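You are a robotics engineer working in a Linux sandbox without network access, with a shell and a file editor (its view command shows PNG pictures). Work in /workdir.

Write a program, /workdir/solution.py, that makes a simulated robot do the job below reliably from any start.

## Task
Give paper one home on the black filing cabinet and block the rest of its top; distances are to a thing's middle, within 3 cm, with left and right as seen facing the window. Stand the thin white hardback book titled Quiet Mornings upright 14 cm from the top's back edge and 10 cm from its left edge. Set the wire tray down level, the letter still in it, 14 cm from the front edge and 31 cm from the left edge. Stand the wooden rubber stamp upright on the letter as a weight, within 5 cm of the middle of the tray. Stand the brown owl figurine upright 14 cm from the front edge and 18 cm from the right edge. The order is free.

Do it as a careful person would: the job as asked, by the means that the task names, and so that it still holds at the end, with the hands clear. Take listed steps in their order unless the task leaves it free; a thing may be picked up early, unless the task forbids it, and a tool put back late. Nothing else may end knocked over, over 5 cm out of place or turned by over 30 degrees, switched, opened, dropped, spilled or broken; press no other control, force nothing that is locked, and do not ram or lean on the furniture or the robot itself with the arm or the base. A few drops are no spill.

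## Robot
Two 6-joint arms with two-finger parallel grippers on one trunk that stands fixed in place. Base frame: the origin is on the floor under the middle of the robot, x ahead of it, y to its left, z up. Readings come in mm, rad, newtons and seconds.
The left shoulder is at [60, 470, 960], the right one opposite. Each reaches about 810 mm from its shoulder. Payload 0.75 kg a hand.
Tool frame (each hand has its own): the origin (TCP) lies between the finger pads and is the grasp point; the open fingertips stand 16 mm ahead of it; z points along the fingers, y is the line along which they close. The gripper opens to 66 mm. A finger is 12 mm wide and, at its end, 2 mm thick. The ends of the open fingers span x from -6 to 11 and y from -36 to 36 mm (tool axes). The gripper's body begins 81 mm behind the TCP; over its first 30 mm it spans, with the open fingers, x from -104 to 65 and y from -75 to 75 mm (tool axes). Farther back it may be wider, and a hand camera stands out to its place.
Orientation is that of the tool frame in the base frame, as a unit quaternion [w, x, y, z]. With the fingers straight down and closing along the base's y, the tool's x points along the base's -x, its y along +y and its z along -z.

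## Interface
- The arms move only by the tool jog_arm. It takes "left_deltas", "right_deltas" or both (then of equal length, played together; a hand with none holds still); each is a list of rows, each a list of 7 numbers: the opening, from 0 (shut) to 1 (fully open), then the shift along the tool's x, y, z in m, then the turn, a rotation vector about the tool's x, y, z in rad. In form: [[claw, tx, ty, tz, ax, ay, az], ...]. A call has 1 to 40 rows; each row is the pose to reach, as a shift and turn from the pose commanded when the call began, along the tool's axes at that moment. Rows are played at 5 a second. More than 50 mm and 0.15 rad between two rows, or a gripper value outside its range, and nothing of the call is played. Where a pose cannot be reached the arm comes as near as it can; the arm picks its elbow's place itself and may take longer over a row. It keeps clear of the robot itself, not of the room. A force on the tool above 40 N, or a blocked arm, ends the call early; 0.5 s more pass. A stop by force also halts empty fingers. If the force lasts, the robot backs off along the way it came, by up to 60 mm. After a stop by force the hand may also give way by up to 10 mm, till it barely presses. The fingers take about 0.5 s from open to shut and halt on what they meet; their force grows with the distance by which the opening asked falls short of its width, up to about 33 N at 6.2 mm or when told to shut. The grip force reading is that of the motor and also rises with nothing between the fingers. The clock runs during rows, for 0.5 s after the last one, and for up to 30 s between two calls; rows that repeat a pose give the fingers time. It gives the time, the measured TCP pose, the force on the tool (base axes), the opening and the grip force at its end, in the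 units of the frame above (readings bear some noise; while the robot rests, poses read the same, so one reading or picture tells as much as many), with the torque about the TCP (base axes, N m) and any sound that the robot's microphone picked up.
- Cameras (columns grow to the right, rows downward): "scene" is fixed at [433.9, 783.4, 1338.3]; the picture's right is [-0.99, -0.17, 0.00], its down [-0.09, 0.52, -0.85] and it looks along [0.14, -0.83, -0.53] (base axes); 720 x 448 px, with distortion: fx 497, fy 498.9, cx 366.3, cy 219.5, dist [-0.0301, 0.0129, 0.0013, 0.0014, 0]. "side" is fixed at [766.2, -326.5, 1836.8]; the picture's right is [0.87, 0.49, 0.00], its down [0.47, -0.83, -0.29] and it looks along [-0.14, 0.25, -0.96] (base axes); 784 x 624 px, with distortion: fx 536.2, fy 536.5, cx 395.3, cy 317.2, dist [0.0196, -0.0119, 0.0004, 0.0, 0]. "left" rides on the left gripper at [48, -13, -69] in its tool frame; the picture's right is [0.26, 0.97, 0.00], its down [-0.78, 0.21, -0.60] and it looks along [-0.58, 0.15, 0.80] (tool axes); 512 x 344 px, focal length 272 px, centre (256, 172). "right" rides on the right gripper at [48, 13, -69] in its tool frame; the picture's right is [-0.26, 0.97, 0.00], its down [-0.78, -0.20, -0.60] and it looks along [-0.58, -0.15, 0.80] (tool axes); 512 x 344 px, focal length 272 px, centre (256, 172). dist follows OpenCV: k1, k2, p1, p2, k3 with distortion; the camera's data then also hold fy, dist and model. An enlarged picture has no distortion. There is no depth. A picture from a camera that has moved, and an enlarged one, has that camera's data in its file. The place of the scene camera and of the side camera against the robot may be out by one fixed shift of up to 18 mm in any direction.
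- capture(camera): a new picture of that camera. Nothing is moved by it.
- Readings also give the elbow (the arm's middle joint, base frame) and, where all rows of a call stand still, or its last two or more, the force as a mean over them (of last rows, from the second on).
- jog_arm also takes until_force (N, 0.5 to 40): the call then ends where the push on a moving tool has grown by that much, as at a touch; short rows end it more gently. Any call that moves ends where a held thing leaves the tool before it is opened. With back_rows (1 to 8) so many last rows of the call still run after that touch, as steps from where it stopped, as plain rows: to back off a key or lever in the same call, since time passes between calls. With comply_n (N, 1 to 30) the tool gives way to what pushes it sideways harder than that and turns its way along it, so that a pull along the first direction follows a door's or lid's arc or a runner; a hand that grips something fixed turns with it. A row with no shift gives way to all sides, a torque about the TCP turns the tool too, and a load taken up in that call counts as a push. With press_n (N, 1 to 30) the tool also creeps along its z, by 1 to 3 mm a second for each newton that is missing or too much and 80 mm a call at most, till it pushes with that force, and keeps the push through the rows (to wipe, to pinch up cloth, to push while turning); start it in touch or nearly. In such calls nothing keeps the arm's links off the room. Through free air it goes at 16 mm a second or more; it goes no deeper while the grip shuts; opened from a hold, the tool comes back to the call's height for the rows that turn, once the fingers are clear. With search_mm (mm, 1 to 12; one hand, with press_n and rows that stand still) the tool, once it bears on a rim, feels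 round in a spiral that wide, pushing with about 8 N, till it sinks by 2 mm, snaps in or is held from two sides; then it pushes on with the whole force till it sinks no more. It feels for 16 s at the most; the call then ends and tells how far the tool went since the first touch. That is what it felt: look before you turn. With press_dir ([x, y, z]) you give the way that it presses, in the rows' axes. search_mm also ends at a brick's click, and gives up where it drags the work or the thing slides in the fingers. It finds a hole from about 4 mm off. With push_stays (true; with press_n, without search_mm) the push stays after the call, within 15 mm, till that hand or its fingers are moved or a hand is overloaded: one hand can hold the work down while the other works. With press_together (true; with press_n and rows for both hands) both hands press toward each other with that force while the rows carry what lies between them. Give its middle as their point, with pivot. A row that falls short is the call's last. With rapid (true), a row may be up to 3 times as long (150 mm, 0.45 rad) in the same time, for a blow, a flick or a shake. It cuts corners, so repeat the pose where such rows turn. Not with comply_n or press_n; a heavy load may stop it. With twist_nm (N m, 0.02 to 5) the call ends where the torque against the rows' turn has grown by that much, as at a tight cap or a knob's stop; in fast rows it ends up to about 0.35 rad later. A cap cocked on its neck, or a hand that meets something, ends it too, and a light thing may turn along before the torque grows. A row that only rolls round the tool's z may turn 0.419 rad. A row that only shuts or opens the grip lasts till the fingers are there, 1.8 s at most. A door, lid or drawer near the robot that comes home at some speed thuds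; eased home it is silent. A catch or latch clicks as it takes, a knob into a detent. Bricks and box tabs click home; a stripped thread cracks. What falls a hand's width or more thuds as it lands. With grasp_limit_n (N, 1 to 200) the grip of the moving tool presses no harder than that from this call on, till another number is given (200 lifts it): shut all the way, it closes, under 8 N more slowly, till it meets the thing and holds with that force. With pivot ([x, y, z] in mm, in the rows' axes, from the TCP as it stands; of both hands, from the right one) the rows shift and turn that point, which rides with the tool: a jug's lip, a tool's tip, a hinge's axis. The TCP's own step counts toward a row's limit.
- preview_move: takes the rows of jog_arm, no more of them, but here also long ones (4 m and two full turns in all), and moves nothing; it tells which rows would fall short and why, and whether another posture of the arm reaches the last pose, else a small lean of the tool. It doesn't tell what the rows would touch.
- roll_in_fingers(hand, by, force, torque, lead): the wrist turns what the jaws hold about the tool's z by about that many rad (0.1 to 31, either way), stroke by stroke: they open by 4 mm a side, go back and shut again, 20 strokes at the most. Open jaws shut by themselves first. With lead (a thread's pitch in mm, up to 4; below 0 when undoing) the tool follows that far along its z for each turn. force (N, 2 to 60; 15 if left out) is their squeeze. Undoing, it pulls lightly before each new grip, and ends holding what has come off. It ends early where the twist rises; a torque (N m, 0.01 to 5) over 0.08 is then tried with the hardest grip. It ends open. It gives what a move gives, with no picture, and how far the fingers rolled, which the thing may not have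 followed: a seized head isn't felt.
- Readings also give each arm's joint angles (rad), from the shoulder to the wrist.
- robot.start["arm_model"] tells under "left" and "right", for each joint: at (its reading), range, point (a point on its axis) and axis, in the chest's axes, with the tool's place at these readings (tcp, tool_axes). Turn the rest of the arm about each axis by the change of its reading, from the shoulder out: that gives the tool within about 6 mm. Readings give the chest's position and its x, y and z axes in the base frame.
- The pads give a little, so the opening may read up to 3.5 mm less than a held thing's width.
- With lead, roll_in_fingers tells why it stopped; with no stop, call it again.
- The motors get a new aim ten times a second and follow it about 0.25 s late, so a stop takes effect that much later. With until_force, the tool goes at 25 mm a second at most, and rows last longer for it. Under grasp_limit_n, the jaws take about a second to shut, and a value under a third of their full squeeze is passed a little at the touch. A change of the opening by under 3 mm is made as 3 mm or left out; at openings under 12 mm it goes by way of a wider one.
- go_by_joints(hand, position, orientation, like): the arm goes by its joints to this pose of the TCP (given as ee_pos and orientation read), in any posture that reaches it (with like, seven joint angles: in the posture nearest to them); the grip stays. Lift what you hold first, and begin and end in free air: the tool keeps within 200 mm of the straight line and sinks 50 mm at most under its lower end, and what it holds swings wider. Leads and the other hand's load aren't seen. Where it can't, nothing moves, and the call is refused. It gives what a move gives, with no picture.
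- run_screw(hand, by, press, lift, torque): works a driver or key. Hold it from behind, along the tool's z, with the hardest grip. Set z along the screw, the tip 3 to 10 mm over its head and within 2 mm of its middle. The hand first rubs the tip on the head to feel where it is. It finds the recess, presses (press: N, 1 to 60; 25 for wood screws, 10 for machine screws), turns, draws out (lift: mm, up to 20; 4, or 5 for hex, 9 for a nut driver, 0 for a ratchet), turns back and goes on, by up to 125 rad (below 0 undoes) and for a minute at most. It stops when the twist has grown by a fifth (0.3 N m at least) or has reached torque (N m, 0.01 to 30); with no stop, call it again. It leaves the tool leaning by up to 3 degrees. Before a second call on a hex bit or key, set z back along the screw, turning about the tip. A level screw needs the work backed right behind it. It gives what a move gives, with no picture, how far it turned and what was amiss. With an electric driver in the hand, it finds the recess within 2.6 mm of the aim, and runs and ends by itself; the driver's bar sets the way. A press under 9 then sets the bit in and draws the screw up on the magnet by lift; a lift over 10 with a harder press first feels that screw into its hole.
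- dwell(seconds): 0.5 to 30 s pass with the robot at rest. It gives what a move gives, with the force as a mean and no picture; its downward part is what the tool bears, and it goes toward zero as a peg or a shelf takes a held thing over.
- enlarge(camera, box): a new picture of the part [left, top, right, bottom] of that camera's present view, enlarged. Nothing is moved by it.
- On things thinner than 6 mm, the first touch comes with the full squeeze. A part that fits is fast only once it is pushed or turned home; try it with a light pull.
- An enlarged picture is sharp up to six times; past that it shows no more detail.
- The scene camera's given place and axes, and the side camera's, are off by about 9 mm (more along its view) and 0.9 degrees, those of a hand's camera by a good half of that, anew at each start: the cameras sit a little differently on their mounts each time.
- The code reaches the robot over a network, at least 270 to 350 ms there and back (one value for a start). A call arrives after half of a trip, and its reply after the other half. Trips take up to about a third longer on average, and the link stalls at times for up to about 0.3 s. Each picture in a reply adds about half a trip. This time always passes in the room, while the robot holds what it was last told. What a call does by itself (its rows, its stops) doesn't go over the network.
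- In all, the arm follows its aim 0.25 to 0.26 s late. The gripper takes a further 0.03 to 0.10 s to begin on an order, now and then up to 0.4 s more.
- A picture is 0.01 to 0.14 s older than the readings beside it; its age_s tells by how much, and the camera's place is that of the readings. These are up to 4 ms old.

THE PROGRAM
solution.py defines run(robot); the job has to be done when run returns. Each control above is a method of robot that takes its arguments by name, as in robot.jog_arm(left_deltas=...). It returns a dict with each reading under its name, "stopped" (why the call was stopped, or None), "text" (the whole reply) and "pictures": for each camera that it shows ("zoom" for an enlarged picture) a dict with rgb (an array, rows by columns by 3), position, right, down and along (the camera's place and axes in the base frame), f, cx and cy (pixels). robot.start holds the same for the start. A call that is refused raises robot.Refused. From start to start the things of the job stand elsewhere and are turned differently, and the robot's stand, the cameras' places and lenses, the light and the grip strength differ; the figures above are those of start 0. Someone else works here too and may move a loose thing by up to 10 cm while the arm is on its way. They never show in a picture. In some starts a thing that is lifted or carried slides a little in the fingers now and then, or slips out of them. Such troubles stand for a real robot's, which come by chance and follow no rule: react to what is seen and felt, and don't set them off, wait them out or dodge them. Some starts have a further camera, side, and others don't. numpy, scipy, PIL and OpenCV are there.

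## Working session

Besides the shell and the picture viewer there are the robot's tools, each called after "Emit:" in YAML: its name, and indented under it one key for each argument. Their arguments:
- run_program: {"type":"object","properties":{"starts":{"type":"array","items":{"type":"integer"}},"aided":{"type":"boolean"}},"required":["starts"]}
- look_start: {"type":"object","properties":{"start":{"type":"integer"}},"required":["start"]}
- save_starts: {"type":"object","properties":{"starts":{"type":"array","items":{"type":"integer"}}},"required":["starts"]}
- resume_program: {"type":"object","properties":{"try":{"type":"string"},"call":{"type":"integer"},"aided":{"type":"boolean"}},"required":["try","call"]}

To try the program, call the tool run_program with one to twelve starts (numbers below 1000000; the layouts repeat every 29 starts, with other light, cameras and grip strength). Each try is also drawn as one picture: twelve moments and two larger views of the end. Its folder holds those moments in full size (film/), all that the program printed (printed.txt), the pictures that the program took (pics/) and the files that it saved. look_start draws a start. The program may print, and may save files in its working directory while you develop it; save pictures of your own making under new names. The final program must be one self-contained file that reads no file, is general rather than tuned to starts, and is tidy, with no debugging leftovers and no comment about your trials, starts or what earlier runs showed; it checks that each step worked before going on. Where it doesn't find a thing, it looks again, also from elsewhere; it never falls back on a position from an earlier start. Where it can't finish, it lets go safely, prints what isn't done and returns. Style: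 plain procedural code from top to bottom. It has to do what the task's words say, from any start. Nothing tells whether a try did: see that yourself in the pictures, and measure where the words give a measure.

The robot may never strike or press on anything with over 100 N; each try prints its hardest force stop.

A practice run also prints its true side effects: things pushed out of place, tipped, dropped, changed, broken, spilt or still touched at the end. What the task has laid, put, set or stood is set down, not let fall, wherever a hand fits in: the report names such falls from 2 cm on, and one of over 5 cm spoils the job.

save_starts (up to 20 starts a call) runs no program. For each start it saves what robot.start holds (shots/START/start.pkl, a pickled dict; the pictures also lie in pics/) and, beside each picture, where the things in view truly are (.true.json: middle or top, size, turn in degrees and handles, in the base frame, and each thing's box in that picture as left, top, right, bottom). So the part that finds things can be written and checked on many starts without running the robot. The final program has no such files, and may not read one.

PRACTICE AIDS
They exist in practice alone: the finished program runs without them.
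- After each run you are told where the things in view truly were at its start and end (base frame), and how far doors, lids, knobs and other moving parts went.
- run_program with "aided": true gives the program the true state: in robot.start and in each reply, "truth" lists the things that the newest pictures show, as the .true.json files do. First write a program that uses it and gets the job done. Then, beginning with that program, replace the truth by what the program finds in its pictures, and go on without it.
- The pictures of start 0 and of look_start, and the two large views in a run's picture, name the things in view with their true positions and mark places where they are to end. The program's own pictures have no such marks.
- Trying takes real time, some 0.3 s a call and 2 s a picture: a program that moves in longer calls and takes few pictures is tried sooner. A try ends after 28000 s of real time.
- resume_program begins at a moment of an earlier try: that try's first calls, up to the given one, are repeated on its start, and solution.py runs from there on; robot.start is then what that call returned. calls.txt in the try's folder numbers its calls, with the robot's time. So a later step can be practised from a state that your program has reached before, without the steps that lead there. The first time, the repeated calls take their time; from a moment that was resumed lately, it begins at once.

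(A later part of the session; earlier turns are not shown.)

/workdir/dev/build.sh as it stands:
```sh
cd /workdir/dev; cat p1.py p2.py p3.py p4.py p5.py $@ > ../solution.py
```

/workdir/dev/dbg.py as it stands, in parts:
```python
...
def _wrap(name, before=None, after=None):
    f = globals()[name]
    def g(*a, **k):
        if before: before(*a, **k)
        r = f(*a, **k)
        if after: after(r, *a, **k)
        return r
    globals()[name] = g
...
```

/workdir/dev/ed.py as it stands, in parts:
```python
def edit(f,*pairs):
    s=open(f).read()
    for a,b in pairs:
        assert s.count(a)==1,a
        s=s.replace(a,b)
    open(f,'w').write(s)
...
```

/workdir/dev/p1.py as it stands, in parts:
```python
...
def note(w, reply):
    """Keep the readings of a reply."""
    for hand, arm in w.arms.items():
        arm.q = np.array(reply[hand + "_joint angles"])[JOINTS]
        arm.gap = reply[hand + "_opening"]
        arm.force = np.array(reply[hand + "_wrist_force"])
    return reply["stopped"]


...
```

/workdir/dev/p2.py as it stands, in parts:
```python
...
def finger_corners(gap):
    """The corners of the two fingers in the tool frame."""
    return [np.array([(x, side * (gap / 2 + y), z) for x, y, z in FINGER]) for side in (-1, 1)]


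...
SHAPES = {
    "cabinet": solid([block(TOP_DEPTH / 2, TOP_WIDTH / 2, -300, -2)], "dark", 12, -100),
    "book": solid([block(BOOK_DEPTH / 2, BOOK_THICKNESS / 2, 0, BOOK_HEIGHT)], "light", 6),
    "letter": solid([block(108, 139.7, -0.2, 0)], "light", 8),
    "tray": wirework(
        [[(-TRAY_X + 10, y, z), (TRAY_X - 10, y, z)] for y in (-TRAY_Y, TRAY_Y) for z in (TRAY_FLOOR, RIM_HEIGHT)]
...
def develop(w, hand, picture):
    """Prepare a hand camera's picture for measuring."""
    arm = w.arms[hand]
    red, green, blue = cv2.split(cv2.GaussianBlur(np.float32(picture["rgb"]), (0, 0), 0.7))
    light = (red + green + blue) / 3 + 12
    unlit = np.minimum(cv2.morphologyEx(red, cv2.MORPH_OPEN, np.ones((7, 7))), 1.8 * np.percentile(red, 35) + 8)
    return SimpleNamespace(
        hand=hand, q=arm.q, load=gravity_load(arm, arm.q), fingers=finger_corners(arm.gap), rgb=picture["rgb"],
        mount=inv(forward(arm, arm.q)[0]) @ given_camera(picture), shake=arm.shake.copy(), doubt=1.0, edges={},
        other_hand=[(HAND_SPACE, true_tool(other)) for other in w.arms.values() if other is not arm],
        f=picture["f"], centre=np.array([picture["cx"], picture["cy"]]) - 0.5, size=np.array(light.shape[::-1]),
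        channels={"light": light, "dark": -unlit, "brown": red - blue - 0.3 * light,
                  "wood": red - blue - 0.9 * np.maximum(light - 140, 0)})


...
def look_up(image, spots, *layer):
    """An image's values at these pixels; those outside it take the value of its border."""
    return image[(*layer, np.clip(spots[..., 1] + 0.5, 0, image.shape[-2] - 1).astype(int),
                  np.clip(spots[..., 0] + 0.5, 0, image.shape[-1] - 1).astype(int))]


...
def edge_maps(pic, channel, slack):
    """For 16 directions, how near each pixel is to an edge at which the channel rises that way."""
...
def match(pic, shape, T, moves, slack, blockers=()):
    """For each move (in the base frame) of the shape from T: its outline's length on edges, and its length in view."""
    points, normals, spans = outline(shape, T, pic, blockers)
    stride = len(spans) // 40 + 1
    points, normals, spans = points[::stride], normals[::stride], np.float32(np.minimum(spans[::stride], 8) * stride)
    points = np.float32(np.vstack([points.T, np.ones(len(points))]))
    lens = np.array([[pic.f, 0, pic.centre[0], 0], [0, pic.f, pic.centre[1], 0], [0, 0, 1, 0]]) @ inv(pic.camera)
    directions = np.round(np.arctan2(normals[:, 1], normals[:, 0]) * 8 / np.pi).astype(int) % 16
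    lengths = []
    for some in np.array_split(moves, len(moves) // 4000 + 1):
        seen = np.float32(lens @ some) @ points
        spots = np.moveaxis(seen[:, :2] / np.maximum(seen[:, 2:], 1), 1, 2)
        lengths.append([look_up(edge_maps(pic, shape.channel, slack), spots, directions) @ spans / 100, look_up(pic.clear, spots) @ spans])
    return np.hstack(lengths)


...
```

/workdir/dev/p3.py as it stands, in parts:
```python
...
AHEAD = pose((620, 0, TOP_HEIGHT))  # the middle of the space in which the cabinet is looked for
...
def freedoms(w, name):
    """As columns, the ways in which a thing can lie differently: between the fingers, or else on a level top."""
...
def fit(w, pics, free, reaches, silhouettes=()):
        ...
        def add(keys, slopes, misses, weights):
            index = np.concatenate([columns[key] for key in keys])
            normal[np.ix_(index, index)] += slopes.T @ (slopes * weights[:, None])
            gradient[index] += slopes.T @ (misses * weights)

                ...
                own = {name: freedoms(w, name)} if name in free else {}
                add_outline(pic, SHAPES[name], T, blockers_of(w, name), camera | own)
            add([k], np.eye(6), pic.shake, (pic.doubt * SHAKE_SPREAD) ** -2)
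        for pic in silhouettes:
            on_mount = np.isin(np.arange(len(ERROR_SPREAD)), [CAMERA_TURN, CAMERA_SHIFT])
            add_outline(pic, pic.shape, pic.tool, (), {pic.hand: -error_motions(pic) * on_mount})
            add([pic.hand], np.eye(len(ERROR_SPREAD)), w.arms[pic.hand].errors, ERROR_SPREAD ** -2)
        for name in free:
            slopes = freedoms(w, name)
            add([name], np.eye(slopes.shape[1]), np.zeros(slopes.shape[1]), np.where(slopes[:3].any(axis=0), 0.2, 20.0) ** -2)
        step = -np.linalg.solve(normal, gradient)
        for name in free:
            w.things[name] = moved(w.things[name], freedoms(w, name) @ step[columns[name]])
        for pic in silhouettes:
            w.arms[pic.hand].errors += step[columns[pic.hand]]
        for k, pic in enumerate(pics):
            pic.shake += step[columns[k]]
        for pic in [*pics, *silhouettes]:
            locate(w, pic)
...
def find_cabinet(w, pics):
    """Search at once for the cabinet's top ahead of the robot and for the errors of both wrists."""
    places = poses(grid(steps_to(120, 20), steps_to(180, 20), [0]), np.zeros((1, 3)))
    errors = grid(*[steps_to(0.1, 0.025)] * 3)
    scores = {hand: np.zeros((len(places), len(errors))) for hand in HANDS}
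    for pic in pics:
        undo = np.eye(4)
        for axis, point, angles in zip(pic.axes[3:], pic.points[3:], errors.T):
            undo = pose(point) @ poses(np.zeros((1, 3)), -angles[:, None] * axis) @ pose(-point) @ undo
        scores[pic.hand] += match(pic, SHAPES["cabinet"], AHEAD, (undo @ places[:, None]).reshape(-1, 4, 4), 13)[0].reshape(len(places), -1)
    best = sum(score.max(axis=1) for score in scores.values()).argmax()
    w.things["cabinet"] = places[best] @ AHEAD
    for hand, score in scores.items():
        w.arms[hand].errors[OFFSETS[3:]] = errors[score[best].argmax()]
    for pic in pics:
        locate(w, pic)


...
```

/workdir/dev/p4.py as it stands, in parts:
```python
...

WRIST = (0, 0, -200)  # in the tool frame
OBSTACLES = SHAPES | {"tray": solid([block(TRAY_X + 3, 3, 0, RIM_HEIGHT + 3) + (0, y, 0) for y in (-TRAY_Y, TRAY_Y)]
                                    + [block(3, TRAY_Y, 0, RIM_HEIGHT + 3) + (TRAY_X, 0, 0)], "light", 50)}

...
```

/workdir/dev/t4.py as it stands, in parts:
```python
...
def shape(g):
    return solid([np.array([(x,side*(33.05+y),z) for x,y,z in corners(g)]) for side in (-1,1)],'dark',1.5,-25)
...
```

```bash
cd /workdir/dev; cat p5.py
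```

```text
# ---------------------------------------------------------------- finding the things

# Joint angles from which a hand looks over the cabinet; the same angles give the other arm the mirrored pose.
CALIBRATION_VIEWS = [(0.6, 0.1, 1.2, 0, 1.7, 0.2), (0.62, 0.42, 0.7, 0, 2.1, 0), (0.55, 0.2, 0.8, 0, 1.7, -1.4),
                     (0.7, 0, 1.5, -0.9, 0.8, -2.2)]
OVERVIEWS = [(0.45, 0, 1.3, -0.3, 0.9, -2.7), (0.3, 0.3, 1.0, 0.3, 1.1, -2.9), (0.4, 0.35, 0.6, 0, 1.6, -2.9),
             (0.4, -0.1, 1.1, 0, 1.1, -2.9)]
FURTHER_VIEWS = [(0.15, 0.1, 1.0, 0, 1.35, -2.9), (0.65, 0.2, 0.8, 0, 1.3, -2.9), (0.8, 0.3, 0.8, -0.3, 1.3, -2.5)]
WATCHING = np.array([0.3, 0.15, 1.0, 0.3, 1.1, -2.65])  # the idle hand looks at the other one's work
ORDER = ("book", "tray", "stamp", "owl")
THINGS = ("letter", *ORDER)
SUPPORT_NEEDED = {"cabinet": 0.5, "letter": 0.75, "tray": 0.6, "book": 0.6, "owl": 0.65, "stamp": 0.65}


def photograph(w, hands=HANDS):
    return [locate(w, develop(w, hand, w.robot.capture(camera=hand)["pictures"][hand])) for hand in hands]


def tour(w, views):
    pics = []
    for q in views:
        travel(w, {hand: np.array(q, float) for hand in HANDS})
        pics += photograph(w)
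    return pics


def shown(w, name, pics, strictness=1.0):
    """Whether the pictures show the thing where it is taken to be."""
    share, in_view = support(w, name, pics)
    return share > strictness * SUPPORT_NEEDED[name] and in_view > 80


def calibrate(w, pics, overviews):
    """Work out the arms' errors and all the things' places from these pictures; tell whether that came out well."""
    w.things = {}
    for arm in w.arms.values():
        arm.errors[:] = 0
    silhouettes = [finger_silhouette(w, [pic for pic in pics if pic.hand == hand]) for hand in HANDS]
    for pic in pics:
        pic.shake[:], pic.edges = 0, {}
        locate(w, pic)
    find_cabinet(w, pics)
    fit(w, pics, ["cabinet"], (14, 12, 10, 8), silhouettes)
    w.things = {}
    search(w, "letter", overviews, AHEAD @ pose(TRAY_FLOOR * UP), (250, 400), 11)
    search(w, "book", overviews, AHEAD, (250, 400), 11)
    w.things["tray"] = pose(-TRAY_FLOOR * UP) @ w.things["letter"]
    fit(w, pics, list(w.things), (14, 12, 10, 8, 6, 5, 4, 3), silhouettes)
    search(w, "cabinet", pics, AHEAD, (100, 200), 5)
    fit(w, pics, list(w.things), (4, 3), silhouettes)
    for name in ("owl", "stamp"):
        search(w, name, overviews, w.things["cabinet"], (250, 400), 5)
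    fit(w, pics, list(w.things), (5, 4, 3, 3, 2, 2), silhouettes)
    return all(shown(w, name, pics) for name in w.things)


def survey(w):
    """Look the cabinet over from several sides, and from further ones if anything stays unclear."""
    travel(w, {hand: arm.q + [0, -0.1, -0.25, 0, 0.25, 0] for hand, arm in w.arms.items()})
    pics, overviews = tour(w, CALIBRATION_VIEWS), tour(w, OVERVIEWS)
    if not calibrate(w, pics + overviews, overviews):
        overviews += tour(w, FURTHER_VIEWS)
        calibrate(w, pics + overviews, overviews)
    w.lost = {name for name in w.things if not shown(w, name, pics + overviews)}
    if "cabinet" in w.lost:
        raise Trouble("the cabinet's top was not found")


def apart(w, first, second):
    return length((w.things[first] - w.things[second])[:2, 3])


def at_rest(w, name, T):
    """The upright pose under T in which a thing stands on the top, or the stamp on the letter."""
    x, y, _ = np.abs(apply(inv(w.things["tray"]), T[:3, 3]))
    in_tray = name == "letter" or name == "stamp" and x < TRAY_X and y < TRAY_Y
    return pose((*T[:2, 3], TOP_HEIGHT + TRAY_FLOOR * in_tray), yaw_of(T) * UP)


def follow(w, name, pics):
    """Fit a thing where it was last; if it is not there, search round about. Tell whether it was found."""
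    before = w.things[name]
    by_letter = name == "tray" and "letter" not in w.lost
    fit(w, pics, [name], (8, 6, 4, 3, 2))
    if not shown(w, name, pics) or by_letter and apart(w, "tray", "letter") > 35:
        for pic in pics:
            pic.shake[:] = 0
            locate(w, pic)
        middle = (*w.things["letter"][:2, 3], TOP_HEIGHT) if by_letter else before[:3, 3]
        search(w, name, pics, pose(middle), (0, 0) if by_letter else (200, 200), 7)
        w.things[name] = at_rest(w, name, w.things[name])
        fit(w, pics, [name], (8, 6, 4, 3, 2))
    found = shown(w, name, pics)
    if not found:
        w.things[name] = before
    return found


def look_around(w):
    """Bring the places of all things up to date, from further views if the first ones leave anything out."""
    pics, w.lost = [], set(THINGS)
    for views in (OVERVIEWS, FURTHER_VIEWS):
        if w.lost:
            pics += tour(w, views)
            for name in THINGS:
                w.lost = w.lost - {name} if follow(w, name, pics) else w.lost | {name}


def look_closely(w, name, hands, leeway=18):
    """Fit a thing that these hands are at. Gives, for each hand, where that hand's own readings would put it;
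    None if it is not within the leeway of where it was taken to be."""
    before = dict(w.things)
    pics = photograph(w, [hand for hand in HANDS if name != "book" or hand not in hands])  # the book fills its hand's view
    for pic in pics:
        pic.doubt = 2.5 if pic.hand in hands else 1.0
    reaches = (28, 20, 16, 12, 8, 6, 4, 3, 2) if name in ("stamp", "owl") else (16, 12, 8, 6, 4, 3, 2)
    fit(w, pics, ["letter", "tray"] if name == "tray" else [name], reaches)
    place = w.things[name]
    if not shown(w, name, pics, 0.75) or length((place - before[name])[:3, 3]) > leeway:
        w.things = before
        return None
    for pic in pics:
        w.arms[pic.hand].shake = pic.shake
    seen = {pic.hand: true_tool(w.arms[pic.hand]) @ inv(pic.tool) @ place for pic in pics}
    return {hand: pose((seen.get(hand, place) - place)[:3, 3]) @ place for hand in hands}


# ---------------------------------------------------------------- planning a move

BACK_OFF = {"book": 120, "tray": 70, "stamp": 80, "owl": 85}  # from here the hand looks and goes straight in
PAD = pose((-3, 0, -4))  # the tool, from the point between the fingers at which a thing is taken
DEEP = pose((-1.5, 0, 4))  # the same for a wire, which needs room to slide without leaving the fingers
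LIFT = 16.0


def grip_options(w, name, hand, start):
    """The ways to hold a thing with this hand, as (cost, tool pose in the thing's frame)."""
    heading = bearing(w.arms[hand], start[:3, 3]) - yaw_of(start)
    if name == "book":
        near_end = pose(turn=(np.cos(heading) < 0) * np.pi * UP)
        return [(65 - depth + 20 * abs(pitch - 0.2), near_end @ aim((depth - BOOK_DEPTH / 2, 0, 170), 0, pitch))
                for depth in (65, 60, 55, 45, 35, 25) for pitch in np.arange(0, 0.6, 0.05)]
    if name == "tray":
        side = 1 if hand == "left" else -1
        return [(40 * lean + 20 * slant,
                 pose((4, side * TRAY_Y, RIM_HEIGHT), (-side * lean, 0, 0)) @ aim((0, 0, 0), 0, np.pi / 2 - slant) @ DEEP)
                for lean in np.arange(0, 1.1, 0.1) for slant in np.arange(0, 0.9, 0.1)]
    if name == "stamp":
        return [(20 * abs(pitch - 1.15) + 15 * abs(swerve), aim(KNOB_HEIGHT * UP, heading + swerve, pitch) @ PAD)
                for pitch in np.arange(0.25, 1.5, 0.1) for swerve in steps_to(1.21, 0.3)]
    by_neck = [(20 * abs(pitch - 0.6) + 15 * abs(abs(swerve) - 0.3) + 8 * (roll == 0),
                aim(OWL_NECK * UP, heading + swerve, pitch, roll) @ PAD)
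               for pitch in np.arange(0.2, 1.1, 0.05) for swerve in steps_to(0.91, 0.15) for roll in (np.pi, 0)]
    by_tips = [(40 + 4 * short, aim(OWL_HEAD * UP, heading + swerve, pitch) @ PAD @ pose((0, 0, -short)))
               for short in (6, 12, 17, 22) for pitch in np.arange(0.2, 0.5, 0.05) for swerve in (-0.25, -0.15, 0.15, 0.25)]
    return by_neck + by_tips


def strain(arm, q, tool):
    """The cost of a posture near the arm's full stretch, a straight wrist or the end of a joint's range."""
    return max(0, stretch(arm, tool) - 565) / 2 + 60 * max(0, 0.35 - q[4]) + 300 * max(0, 0.05 - leeway(arm, q))


def best_grip(w, name, hand, places):
    """The cheapest grip that takes the thing through all these places with room to spare, and its cost."""
    arm, best = w.arms[hand], (np.inf, None)
    stations = [(places[0], BACK_OFF[name]), *[(place, 0) for place in places], (places[-1], BACK_OFF[name])]
    for cost, grip in sorted(grip_options(w, name, hand, places[0]), key=lambda option: option[0]):
        q = None
        for place, back in stations:
            tool = place @ grip @ pose((0, 0, -back))
            before, q = q, solve(arm, tool, q) if cost < best[0] else None
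            reached = q is not None and (before is None or np.abs(q - before).max() < 1.6)
            gap = room(w, hand, q, w.things | {name: place}, name) if reached else -1
            cost += np.inf if gap < 0 else max(0, 12 - gap) + strain(arm, q, tool)
        if cost < best[0]:
            best = (cost, grip)
    return best


def on_letter(T):
    return T[2, 3] > TOP_HEIGHT + TRAY_FLOOR / 2


def way(name, start, end):
    """The poses through which a thing is carried: low, but over the tray's wall and clear of the stone at the back."""
    up = pose((LIFT + (RIM_HEIGHT + 8) * (on_letter(start) != on_letter(end))) * UP)
    corners = [up @ start, up @ end]
    if name == "tray" and start[0, 3] > end[0, 3] + 30:
        corners.insert(1, pose((end[0, 3] - start[0, 3], 0, 0)) @ up @ start)
    places = corners[:1]
    for A, B in zip(corners, corners[1:]):
        count = int(length((B - A)[:3, 3]) / {"book": 26, "tray": 70}.get(name, 120)) + 1
        places += [blend(A, B, (k + 1) / count) for k in range(count)]
    return places


def plan(w, name, goal):
    """The pose in which the thing is to end at this point, and for each hand that takes it a grip at its start and end."""
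    start = w.things[name]
    if name == "tray":
        end = pose(goal, yaw_of(w.things["cabinet"]) * UP)
        grips = {hand: [best_grip(w, name, hand, [place])[1] for place in (start, end)] for hand in HANDS}
    else:
        choices = []
        for hand, arm in w.arms.items():
            turn = bearing(arm, goal) - bearing(arm, start[:3, 3])
            square = wrap(2 * (yaw_of(w.things["cabinet"]) - yaw_of(start))) / 2
            for turn in square + steps_to(0.5, 0.05) if name == "book" else turn + steps_to(0.4, 0.4):
                end = pose(goal, (yaw_of(start) + turn) * UP)
                places = way(name, start, end)
                cost, grip = best_grip(w, name, hand, [start, places[0], places[len(places) // 2], end])
                if name == "book" and grip is not None:  # it is heavy, so the shoulder had better not rise on its way
                    cost += abs(stretch(arm, end @ grip) - stretch(arm, start @ grip) - 8)
                choices.append((cost + 5 * abs(turn), end, {hand: [grip, grip]}))
        _, end, grips = min(choices, key=lambda choice: choice[0])
    if any(grip is None for pair in grips.values() for grip in pair):
        raise Trouble("no hand can reach it")
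    return end, grips


# ---------------------------------------------------------------- moving a thing

PLAY = {"book": 6.0, "tray": 4.0, "stamp": 3.0, "owl": 3.5}  # how far off its grip a hand may be
GRIP_WIDTH = {"book": (14, 27), "tray": (-1, 14), "stamp": (20, 34), "owl": (34, 62)}
WEIGHT = {"book": 7.0, "tray": 3.0, "stamp": 0.5, "owl": 2.0}  # roughly, in N


def sight(w, name, grips):
    """Where the hands must be to take a thing, by a fresh look at it."""
    seen = look_closely(w, name, grips)
    if not seen:
        raise Trouble("it was not where it had been seen")
    return {hand: seen[hand] @ pair[0] for hand, pair in grips.items()}


def grasps(w, hand, name):
    """Whether the hand's opening is that of a grip on this thing."""
    return GRIP_WIDTH[name][0] < w.arms[hand].gap < GRIP_WIDTH[name][1]


def shut_on(w, name, grips, end):
    """Take hold of a thing. The hold has its way's ends and, for each hand, its grips and how it sits off its grip."""
    bear(w, grips, 0.0)
    set_fingers(w, grips, np.linspace(FULL_OPENING, 0, 5)[1:])
    if not all(grasps(w, hand, name) for hand in grips):
        raise Trouble("the fingers did not shut on it")
    offsets = {hand: inv(w.things[name] @ pair[0]) @ true_tool(w.arms[hand]) for hand, pair in grips.items()}
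    w.held = name
    bear(w, grips, WEIGHT[name])
    return SimpleNamespace(start=w.things[name], end=end, grips=grips, offsets=offsets)


def tools_at(hold, place):
    """Where the hands are when the held thing is at this place; their grips change evenly along its way."""
    gone, left = (length((place - T)[:2, 3]) for T in (hold.start, hold.end))
    return {hand: place @ blend(*pair, gone / (gone + left)) @ hold.offsets[hand] for hand, pair in hold.grips.items()}


def misses_at(w, hold, place):
    """For each hand, how far it is from holding the thing at this place."""
    return np.array([(true_tool(w.arms[hand]) - T)[:3, 3] for hand, T in tools_at(hold, place).items()])


def watch_book(w, hold):
    """See with the idle hand's camera whether the book has slid in the fingers, and allow for that."""
    for hand, (grip, _) in hold.grips.items():
        tool = true_tool(w.arms[hand])
        w.things["book"] = hanging = tool @ inv(grip @ hold.offsets[hand])
        if look_closely(w, "book", [hand], 45) and length((w.things["book"] - hanging)[:3, 3]) > 6:
            hold.offsets[hand] = inv(w.things["book"] @ grip) @ tool
        if length(hold.offsets[hand][:3, 3]) > 40:
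            raise Trouble("it slid too far in the fingers")


def carry_to(w, hold, place):
    """Carry the held thing one step, and make sure that it is still in the fingers."""
    for _ in range(6):
        glide(w, tools_at(hold, place))
        if not all(grasps(w, hand, w.held) for hand in hold.grips):
            raise Trouble("it slipped from the fingers")
        if w.held == "book":
            watch_book(w, hold)
        misses = misses_at(w, hold, place)
        w.things[w.held] = pose(misses.mean(axis=0)) @ place
        if length(misses[:, :2]).max() < (20 if w.held == "book" else 10) and misses[:, 2].min() > -6:
            return


def hover_on_letter(w, hold):
    """Bring the stamp upright to just over the letter; pressed on at a slant, it would drive the paper from under it."""
    for hand, tool in tools_at(hold, hold.end).items():
        arm = w.arms[hand]
        glide(w, {hand: pose(30 * UP) @ tool})
        w.things["stamp"] = true_tool(arm) @ inv(tool) @ hold.end
        seen = look_closely(w, "stamp", [hand])
        righted = hold.end @ inv(seen[hand]) @ true_tool(arm) if seen else None
        sure = seen and all(solve(arm, pose(height * UP) @ righted, arm.q) is not None for height in (30, 8))
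        tool = righted if sure else tool
        for height in (18, 12, 8) if sure else (20, 13):
            if (true_tool(arm) - tool)[2, 3] > height + 1:
                glide(w, {hand: pose(height * UP) @ tool})


def set_down(w, hold, hands):
    tools = tools_at(hold, at_rest(w, w.held, w.things[w.held]))
    touch_down(w, hands, np.mean([(true_tool(w.arms[hand]) - tools[hand])[2, 3] for hand in hands]))


def carry(w, hold):
    """Take the held thing to the end of its way and set it down; if that fails, set it down where that is safe."""
    places = way(w.held, hold.start, hold.end)
    try:
        for place in places:
            carry_to(w, hold, place)
        if on_letter(hold.end):
            hover_on_letter(w, hold)
        else:
            set_down(w, hold, hold.grips)
    except Trouble as trouble:
        hands = [hand for hand in hold.grips if grasps(w, hand, w.held)]
        if w.held == "tray":  # its wire is too thin to show in the opening, but the robot tells which hand has lost it
            hands = [hand for hand in hands if f"({hand} hand): the held thing left" not in str(trouble)]
        if hands:
            if w.things[w.held][2, 3] > TOP_HEIGHT + RIM_HEIGHT:  # it may be over the tray's wall
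                glide(w, tools_at(hold, places[0]))
                w.things[w.held] = places[0]
            set_down(w, hold, hands)
        raise


def let_go(w, name, hands):
    """Ease the grip, so that the thing settles before it is free, and draw the hands back. Shut fingers may be
    right beside a thing, so they open only part way till they are back."""
    w.held = None
    bear(w, hands, 0.0)
    gap = min(w.arms[hand].gap for hand in hands)
    set_fingers(w, hands, [*np.repeat(gap + np.arange(-1, 9, 3), 4), FULL_OPENING] if gap > 14 else np.linspace(4, 30, 8))
    try:
        glide(w, {hand: true_tool(w.arms[hand]) @ pose((0, 0, -BACK_OFF[name])) for hand in hands})
    finally:
        set_fingers(w, hands, [FULL_OPENING])


def move_thing(w, name, goal):
    """Take a thing, stand it with its foot's middle at the goal, and draw the hands back."""
    if name in w.lost:
        raise Trouble("it was not found")
    end, grips = plan(w, name, goal)
    back = pose((0, 0, -BACK_OFF[name]))
    travel(w, {hand: solve(arm, w.things[name] @ grips[hand][0] @ back) if hand in grips else WATCHING
               for hand, arm in w.arms.items()})
    tools = sight(w, name, grips)
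    settle(w, {hand: T @ back for hand, T in tools.items()}, PLAY[name])
    letter_in_tray = inv(w.things["tray"]) @ w.things["letter"]
    try:
        settle(w, tools, PLAY[name])
        settle(w, sight(w, name, grips), PLAY[name])
        carry(w, shut_on(w, name, grips, end))
        w.things[name] = end
    except Trouble:
        w.things[name] = at_rest(w, name, w.things[name])
        raise
    finally:
        w.things["letter"] = w.things["tray"] @ letter_in_tray
        let_go(w, name, grips)


# ---------------------------------------------------------------- the job

def goal_of(w, name):
    """Where the task wants a thing's foot."""
    if name == "stamp":
        return np.array([*w.things["tray"][:2, 3], TOP_HEIGHT + TRAY_FLOOR])
    front, back, left, right = -TOP_DEPTH / 2, TOP_DEPTH / 2, TOP_WIDTH / 2, -TOP_WIDTH / 2
    x, y = {"book": (back - 140, left - 100), "tray": (front + 140, left - 310), "owl": (front + 140, right + 180)}[name]
    return apply(w.things["cabinet"], (x, y, 0))


def in_place(w, name):
    """Whether the last look showed a thing where it belongs, with a margin for the look's own error."""
    if name in w.lost:
        return False
    if name == "letter":
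        return apart(w, "letter", "tray") < 45
    return length(w.things[name][:2, 3] - goal_of(w, name)[:2]) < (35 if name == "stamp" else 19)


def next_move(w, names):
    """The next of these things to move and its goal; the stamp waits near the front left corner till book and tray are done."""
    undone = [name for name in names if not in_place(w, name)]
    x, y, _ = apply(inv(w.things["cabinet"]), w.things["stamp"][:3, 3])
    if "stamp" in undone[1:] and (x > -90 or y < 318):
        return "stamp", apply(w.things["cabinet"], (-165, 342, 0))
    return undone and (undone[0], goal_of(w, undone[0]))


def work(w):
    """Move the things one by one, and after each move look at what has come of it. Each has only so many tries."""
    tries = {"book": 4, "tray": 5, "stamp": 6, "owl": 5}
    while step := next_move(w, [name for name in ORDER if tries[name]]):
        tries[step[0]] -= 1
        try:
            move_thing(w, *step)
        except Trouble as trouble:
            print(f"The {step[0]}: {trouble}.")
        look_around(w)


def run(robot):
    arms = {hand: read_arm(robot.start, hand) for hand in HANDS}
    w = SimpleNamespace(robot=robot, arms=arms, things={}, lost=set(THINGS), held=None)
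    note(w, robot.start)
    try:
        survey(w)
        work(w)
    except Trouble as trouble:
        print(f"Stopped: {trouble}.")
    undone = [name for name in THINGS if not in_place(w, name)]
    print("Not done, or not seen in place: " + ", ".join(undone) if undone else "All is in place.")
```

```bash
cd /workdir/dev; cat dbg.py; cat sm.py; cat ed.py; awk 'length>130 {print FILENAME": "FNR": "length}' p?.py
```

```text
import pickle, traceback, time as _time
np.set_printoptions(precision=1, suppress=True, linewidth=200)
LOG = open('log.txt', 'w', buffering=1); PICS = []; JOGS = []; TRUTH = {}; NOW = {'t': 0, 'n': 0}; SNAP = True
KEYS = {'book': 'hardback book', 'tray': 'wire letter tray', 'stamp': 'rubber stamp', 'owl': 'owl figurine', 'letter': 'letter'}
def log(*a): print(f"[{NOW['n']} {NOW['t']:.0f}s]", *a, file=LOG)
class Spy:
    def __init__(s, r): s.r = r; s.start = r.start; s.Refused = r.Refused; s.see(r.start)
    def see(s, o):
        NOW['t'] = o.get('t', NOW['t'])
        for t in o.get('truth') or []: TRUTH[t['name'] + ('_t' if 'top' in t else '')] = dict(t, n=NOW['n'])
    def __getattr__(s, k):
        def f(**a):
            o = getattr(s.r, k)(**a); NOW['n'] += 1; s.see(o)
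            if k == 'jog_arm': JOGS.append(dict(n=NOW['n'], t=NOW['t'], a=a, st=o['stopped'], **{h: {k: o[h + '_' + k] for k in ('joint angles', 'ee_pos', 'orientation', 'wrist_force', 'torque', 'opening')} for h in HANDS}))
            if o.get('stopped'): log('STOPPED', o['stopped'])
            if 'sound' in o['text'].lower() or 'thud' in o['text'].lower(): log('SOUND', [l for l in o['text'].split('\n') if 'sound' in l.lower() or 'thud' in l.lower()])
            return o
        return f
def tstr(n):
    t = TRUTH.get(KEYS[n])
    if not t: return '-'
    return f"@{t['n']} {np.int32(t['centre'])} yaw {t.get('yaw')} z {np.int32(t.get('foot_top_z', [0]))} tilt {t.get('tilt')}" 
def snap(w, tag):
    if SNAP and tag not in ('shut', 'near') and (CUR[0] != 'book' or tag != 'way'): photograph(w, ['right'] if CUR[0] == 'book' else CUR[1][:1])
    log(tag, CUR[0], *[f"{h[0]} {true_tool(a)[:3, 3]} gap {a.gap} F {np.int32(a.force)}" for h, a in w.arms.items() if h in CUR[1]], tstr(CUR[0]))
CUR = [None, ()]
def _wrap(name, before=None, after=None):
    f = globals()[name]
    def g(*a, **k):
        if before: before(*a, **k)
        r = f(*a, **k)
        if after: after(r, *a, **k)
        return r
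    globals()[name] = g
def _pics(r, w, *a):
    for p in r: p.n = NOW['n']; PICS.append(dict(n=NOW['n'], hand=p.hand, rgb=p.rgb, q=p.q, qs={h: a.q for h, a in w.arms.items()}, gap=w.arms[p.hand].gap, mount=p.mount, f=p.f, truth=dict(TRUTH), things=dict(w.things), errors=w.arms[p.hand].errors.copy()))
_wrap('photograph', after=_pics)
def _est(w, n): return f"{w.things[n][:3, 3]} {np.degrees(yaw_of(w.things[n])):.1f}"
_wrap('calibrate', after=lambda r, w, pics, o: [log('cal', r, n, _est(w, n), '%.2f %.0f' % support(w, n, pics), tstr(n) if n in KEYS else TRUTH.get('filing cabinet top_t', {}).get('top')) for n in w.things])
_wrap('follow', after=lambda r, w, n, pics: log('follow', r, n, 200, _est(w, n), '%.2f %.0f' % support(w, n, pics), tstr(n)))
def _plan(r, w, n, g):
    CUR[:] = n, tuple(r[1]); log('plan', n, r[0][:3, 3], {h: (w.things[n] @ p[0])[:3, 2].round(2).tolist() for h, p in r[1].items()})
_wrap('shown', after=lambda r, w, n, pics, s=1: s < 1 and log('close', r, n, _est(w, n), 'tilt %.1f' % np.degrees(np.arccos(min(1, w.things[n][2, 2]))), '%.2f %.0f' % support(w, n, pics), *[p.shake[3:] for p in pics], tstr(n)))
_wrap('plan', after=_plan)
_wrap('glide', after=lambda r, w, g, *a: log('  glide', *[(true_tool(w.arms[h]) - T)[:3, 3] for h, T in g.items()]))
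_wrap('shut_on', after=lambda r, w, *a: snap(w, 'shut'))
_wrap('carry_to', after=lambda r, w, *a: snap(w, 'way'))
_wrap('watch_book', after=lambda r, w, hold: log('  offs', *[np.r_[T[:3, 3], np.degrees(turn_of(T))] for T in hold.offsets.values()]))
_wrap('let_go', before=lambda w, *a: snap(w, 'down'))
_run = run
def run(robot):
    global print
    import builtins; _p = builtins.print; print = lambda *a, **k: (_p(*a, **k) if k else (_p(str(a[0])[:60], *a[1:]), log('PRINT', *a)))
    try: _run(Spy(robot))
    except Exception: log(traceback.format_exc()); print(traceback.format_exc()[-300:])
    finally: pickle.dump(dict(start={k: v for k, v in robot.start.items()}, pics=PICS, jogs=JOGS), open('pics.pkl', 'wb'))
# one line per run: true errors against the goals + notable events
import pickle,sys,glob,re,numpy as np
for r in sorted(glob.glob('../runs/'+sys.argv[1])):
    D=pickle.load(open(r+'/pics.pkl','rb')); T=D['pics'][-1]['truth']; L=open(r+'/log.txt').read().split('\n')
    c=np.array(T['filing cabinet top_t']['top'][:2]); P=lambda k:np.array(T[k]['centre'][:2])
    e=[np.hypot(*(P(k)-g)) for k,g in (('hardback book',c+(115,295)),('wire letter tray',c+(-115,85)),('rubber stamp',P('wire letter tray')),('owl figurine',c+(-115,-215)))]
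    ev=[]
    for l in L:
        n=l[1:].split(' ')[0]
        if 'left the' in l and 'STOPPED' in l: ev.append(n+':LEFT')
        elif 'STOPPED' in l: ev.append(n+':stop')
        if 'SOUND' in l: ev.append(n+':'+l[l.index('SOUND'):][:60])
        m=re.search(r'(close|follow|cal) False (\w+)',l)
        if m: ev.append(f'{n}:{m[1]}-{m[2]}')
        if 'Traceback' in l: ev.append('CRASH')
    sl=[np.hypot(*np.float64(re.search(r'\[\s*([-\d.]+)\s+([-\d.]+)\s+([-\d.]+)',l[l.index('offs'):]).group(1,3))) for l in L if ' offs ' in l]
    def minsup(n,kind): 
        v=[float(re.search(r' (\d\.\d\d) \d+',l)[1]) for l in L if f'{kind} True {n}' in l]; return '%2.0f'%(100*min(v)) if v else '--'
    print(r[8:].ljust(15),'err',*['%2.0f'%x for x in e],'let',np.int32(P('letter')-P('wire letter tray')),'bookslide %.0f'%max(sl,default=0),'| follow',*[minsup(n,'follow') for n in ('book','tray','letter','stamp','owl')],'close',*[minsup(n,'close') for n in ('book','tray','stamp','owl')],'|',*ev)
def edit(f,*pairs):
    s=open(f).read()
    for a,b in pairs:
        assert s.count(a)==1,a
        s=s.replace(a,b)
    open(f,'w').write(s)
def between(f,a,b):
    s=open(f).read(); return s[s.index(a):s.index(b)]
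p2.py: 188: 139
p3.py: 115: 140
```

```bash
cd /workdir/dev; mkdir -p old6; cp p?.py dbg.py old6/
python - <<'E'
from ed import edit
edit('p1.py',('''        arm.force = np.array(reply[hand + "_wrist_force"])\n''',''))
edit('p2.py',(''' fingers=finger_corners(arm.gap), rgb=picture["rgb"],''',''' fingers=finger_corners(arm.gap),'''),
('''        lengths.append([look_up(edge_maps(pic, shape.channel, slack), spots, directions) @ spans / 100, look_up(pic.clear, spots) @ spans])
''','''        on_edge = look_up(edge_maps(pic, shape.channel, slack), spots, directions) / 100
        lengths.append([on_edge @ spans, look_up(pic.clear, spots) @ spans])
'''))
edit('p3.py',('''        scores[pic.hand] += match(pic, SHAPES["cabinet"], AHEAD, (undo @ places[:, None]).reshape(-1, 4, 4), 13)[0].reshape(len(places), -1)
''','''        moves = (undo @ places[:, None]).reshape(-1, 4, 4)
        scores[pic.hand] += match(pic, SHAPES["cabinet"], AHEAD, moves, 13)[0].reshape(len(places), -1)
'''))
# keep the cheaper integer form
edit('p2.py',('''        on_edge = look_up(edge_maps(pic, shape.channel, slack), spots, directions) / 100
        lengths.append([on_edge @ spans, look_up(pic.clear, spots) @ spans])
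''','''        nearness = look_up(edge_maps(pic, shape.channel, slack), spots, directions)
        lengths.append([nearness @ spans / 100, look_up(pic.clear, spots) @ spans])
'''))
edit('dbg.py',('''_wrap('photograph', after=_pics)''','''_wrap('develop', after=lambda r, w, h, p: setattr(r, 'rgb', p['rgb']))
_wrap('note', after=lambda r, w, o: [setattr(a, 'force', np.array(o[h + '_wrist_force'])) for h, a in w.arms.items()])
_wrap('photograph', after=_pics)'''))
s=open('p1.py').read()
s='''"""Arrange the book, the tray, the stamp and the owl on the filing cabinet.

The hand cameras first look the top over. Outlines of the things are fitted to those pictures together with the errors
of the arms' readings. Each thing is then taken by a close look, carried low and set down, and the top is looked over
again, till all four are seen in their places.
"""
'''+s
open('p1.py','w').write(s)
E
sh build.sh; cd ..; python - <<'E'
import ast,re
s=open('solution.py').read(); t=ast.parse(s)
names=[n.name for n in t.body if isinstance(n,(ast.FunctionDef,ast.ClassDef))]
for n in t.body:
    if isinstance(n,ast.Assign):
        for x in ast.walk(n.targets[0]):
            if isinstance(x,ast.Name): names.append(x.id)
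print([n for n in names if len(re.findall(r'\b'+n+r'\b',s))<2])
import solution
E
wc -l solution.py; awk 'length>125' solution.py
```

```text
['run']
1179 solution.py
YAW_RANGE = {"cabinet": 0.06, "book": 1.5, "letter": 0.75, "tray": 0.75, "stamp": 1.5, "owl": 0.0}  # how far to search either way
            add([name], np.eye(slopes.shape[1]), np.zeros(slopes.shape[1]), np.where(slopes[:3].any(axis=0), 0.2, 20.0) ** -2)
        count = int(max(np.max(np.abs(q - w.arms[hand].q) / [0.05, 0.04, 0.06, 0.1, 0.1, 0.1]) for hand, q in goals.items())) + 6
    """The next of these things to move and its goal; the stamp waits near the front left corner till book and tray are done."""
```

```bash
cd /workdir/dev; python - <<'E'
from ed import edit
edit('p3.py',('''YAW_RANGE = {"cabinet": 0.06, "book": 1.5, "letter": 0.75, "tray": 0.75, "stamp": 1.5, "owl": 0.0}  # how far to search either way
''','''YAW_RANGE = {"cabinet": 0.06, "book": 1.5, "letter": 0.75, "tray": 0.75, "stamp": 1.5, "owl": 0.0}  # searched either way
'''),
('''            slopes = freedoms(w, name)
            add([name], np.eye(slopes.shape[1]), np.zeros(slopes.shape[1]), np.where(slopes[:3].any(axis=0), 0.2, 20.0) ** -2)
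''','''            spread = np.where(freedoms(w, name)[:3].any(axis=0), 0.2, 20.0)  # damps its turns and shifts
            add([name], np.eye(len(spread)), np.zeros(len(spread)), spread ** -2)
'''))
edit('p4.py',('''        count = int(max(np.max(np.abs(q - w.arms[hand].q) / [0.05, 0.04, 0.06, 0.1, 0.1, 0.1]) for hand, q in goals.items())) + 6
''','''        count = int(max(np.max(np.abs(q - w.arms[hand].q) / JOINT_STEP) for hand, q in goals.items())) + 6
'''),
('''WRIST = (0, 0, -200)  # in the tool frame
''','''WRIST = (0, 0, -200)  # in the tool frame
JOINT_STEP = np.array([0.05, 0.04, 0.06, 0.1, 0.1, 0.1])  # the mean turn in one row of a swing
'''))
edit('p5.py',('''    """The next of these things to move and its goal; the stamp waits near the front left corner till book and tray are done."""
''','''    """The next of these things to move and its goal; till its turn, the stamp waits near the front left corner."""
'''))
E
sh build.sh; cd ..; python -c "import solution"; awk 'length>125' solution.py; cp solution.py dev/clean_v1.py
```

```text
(no output)
```

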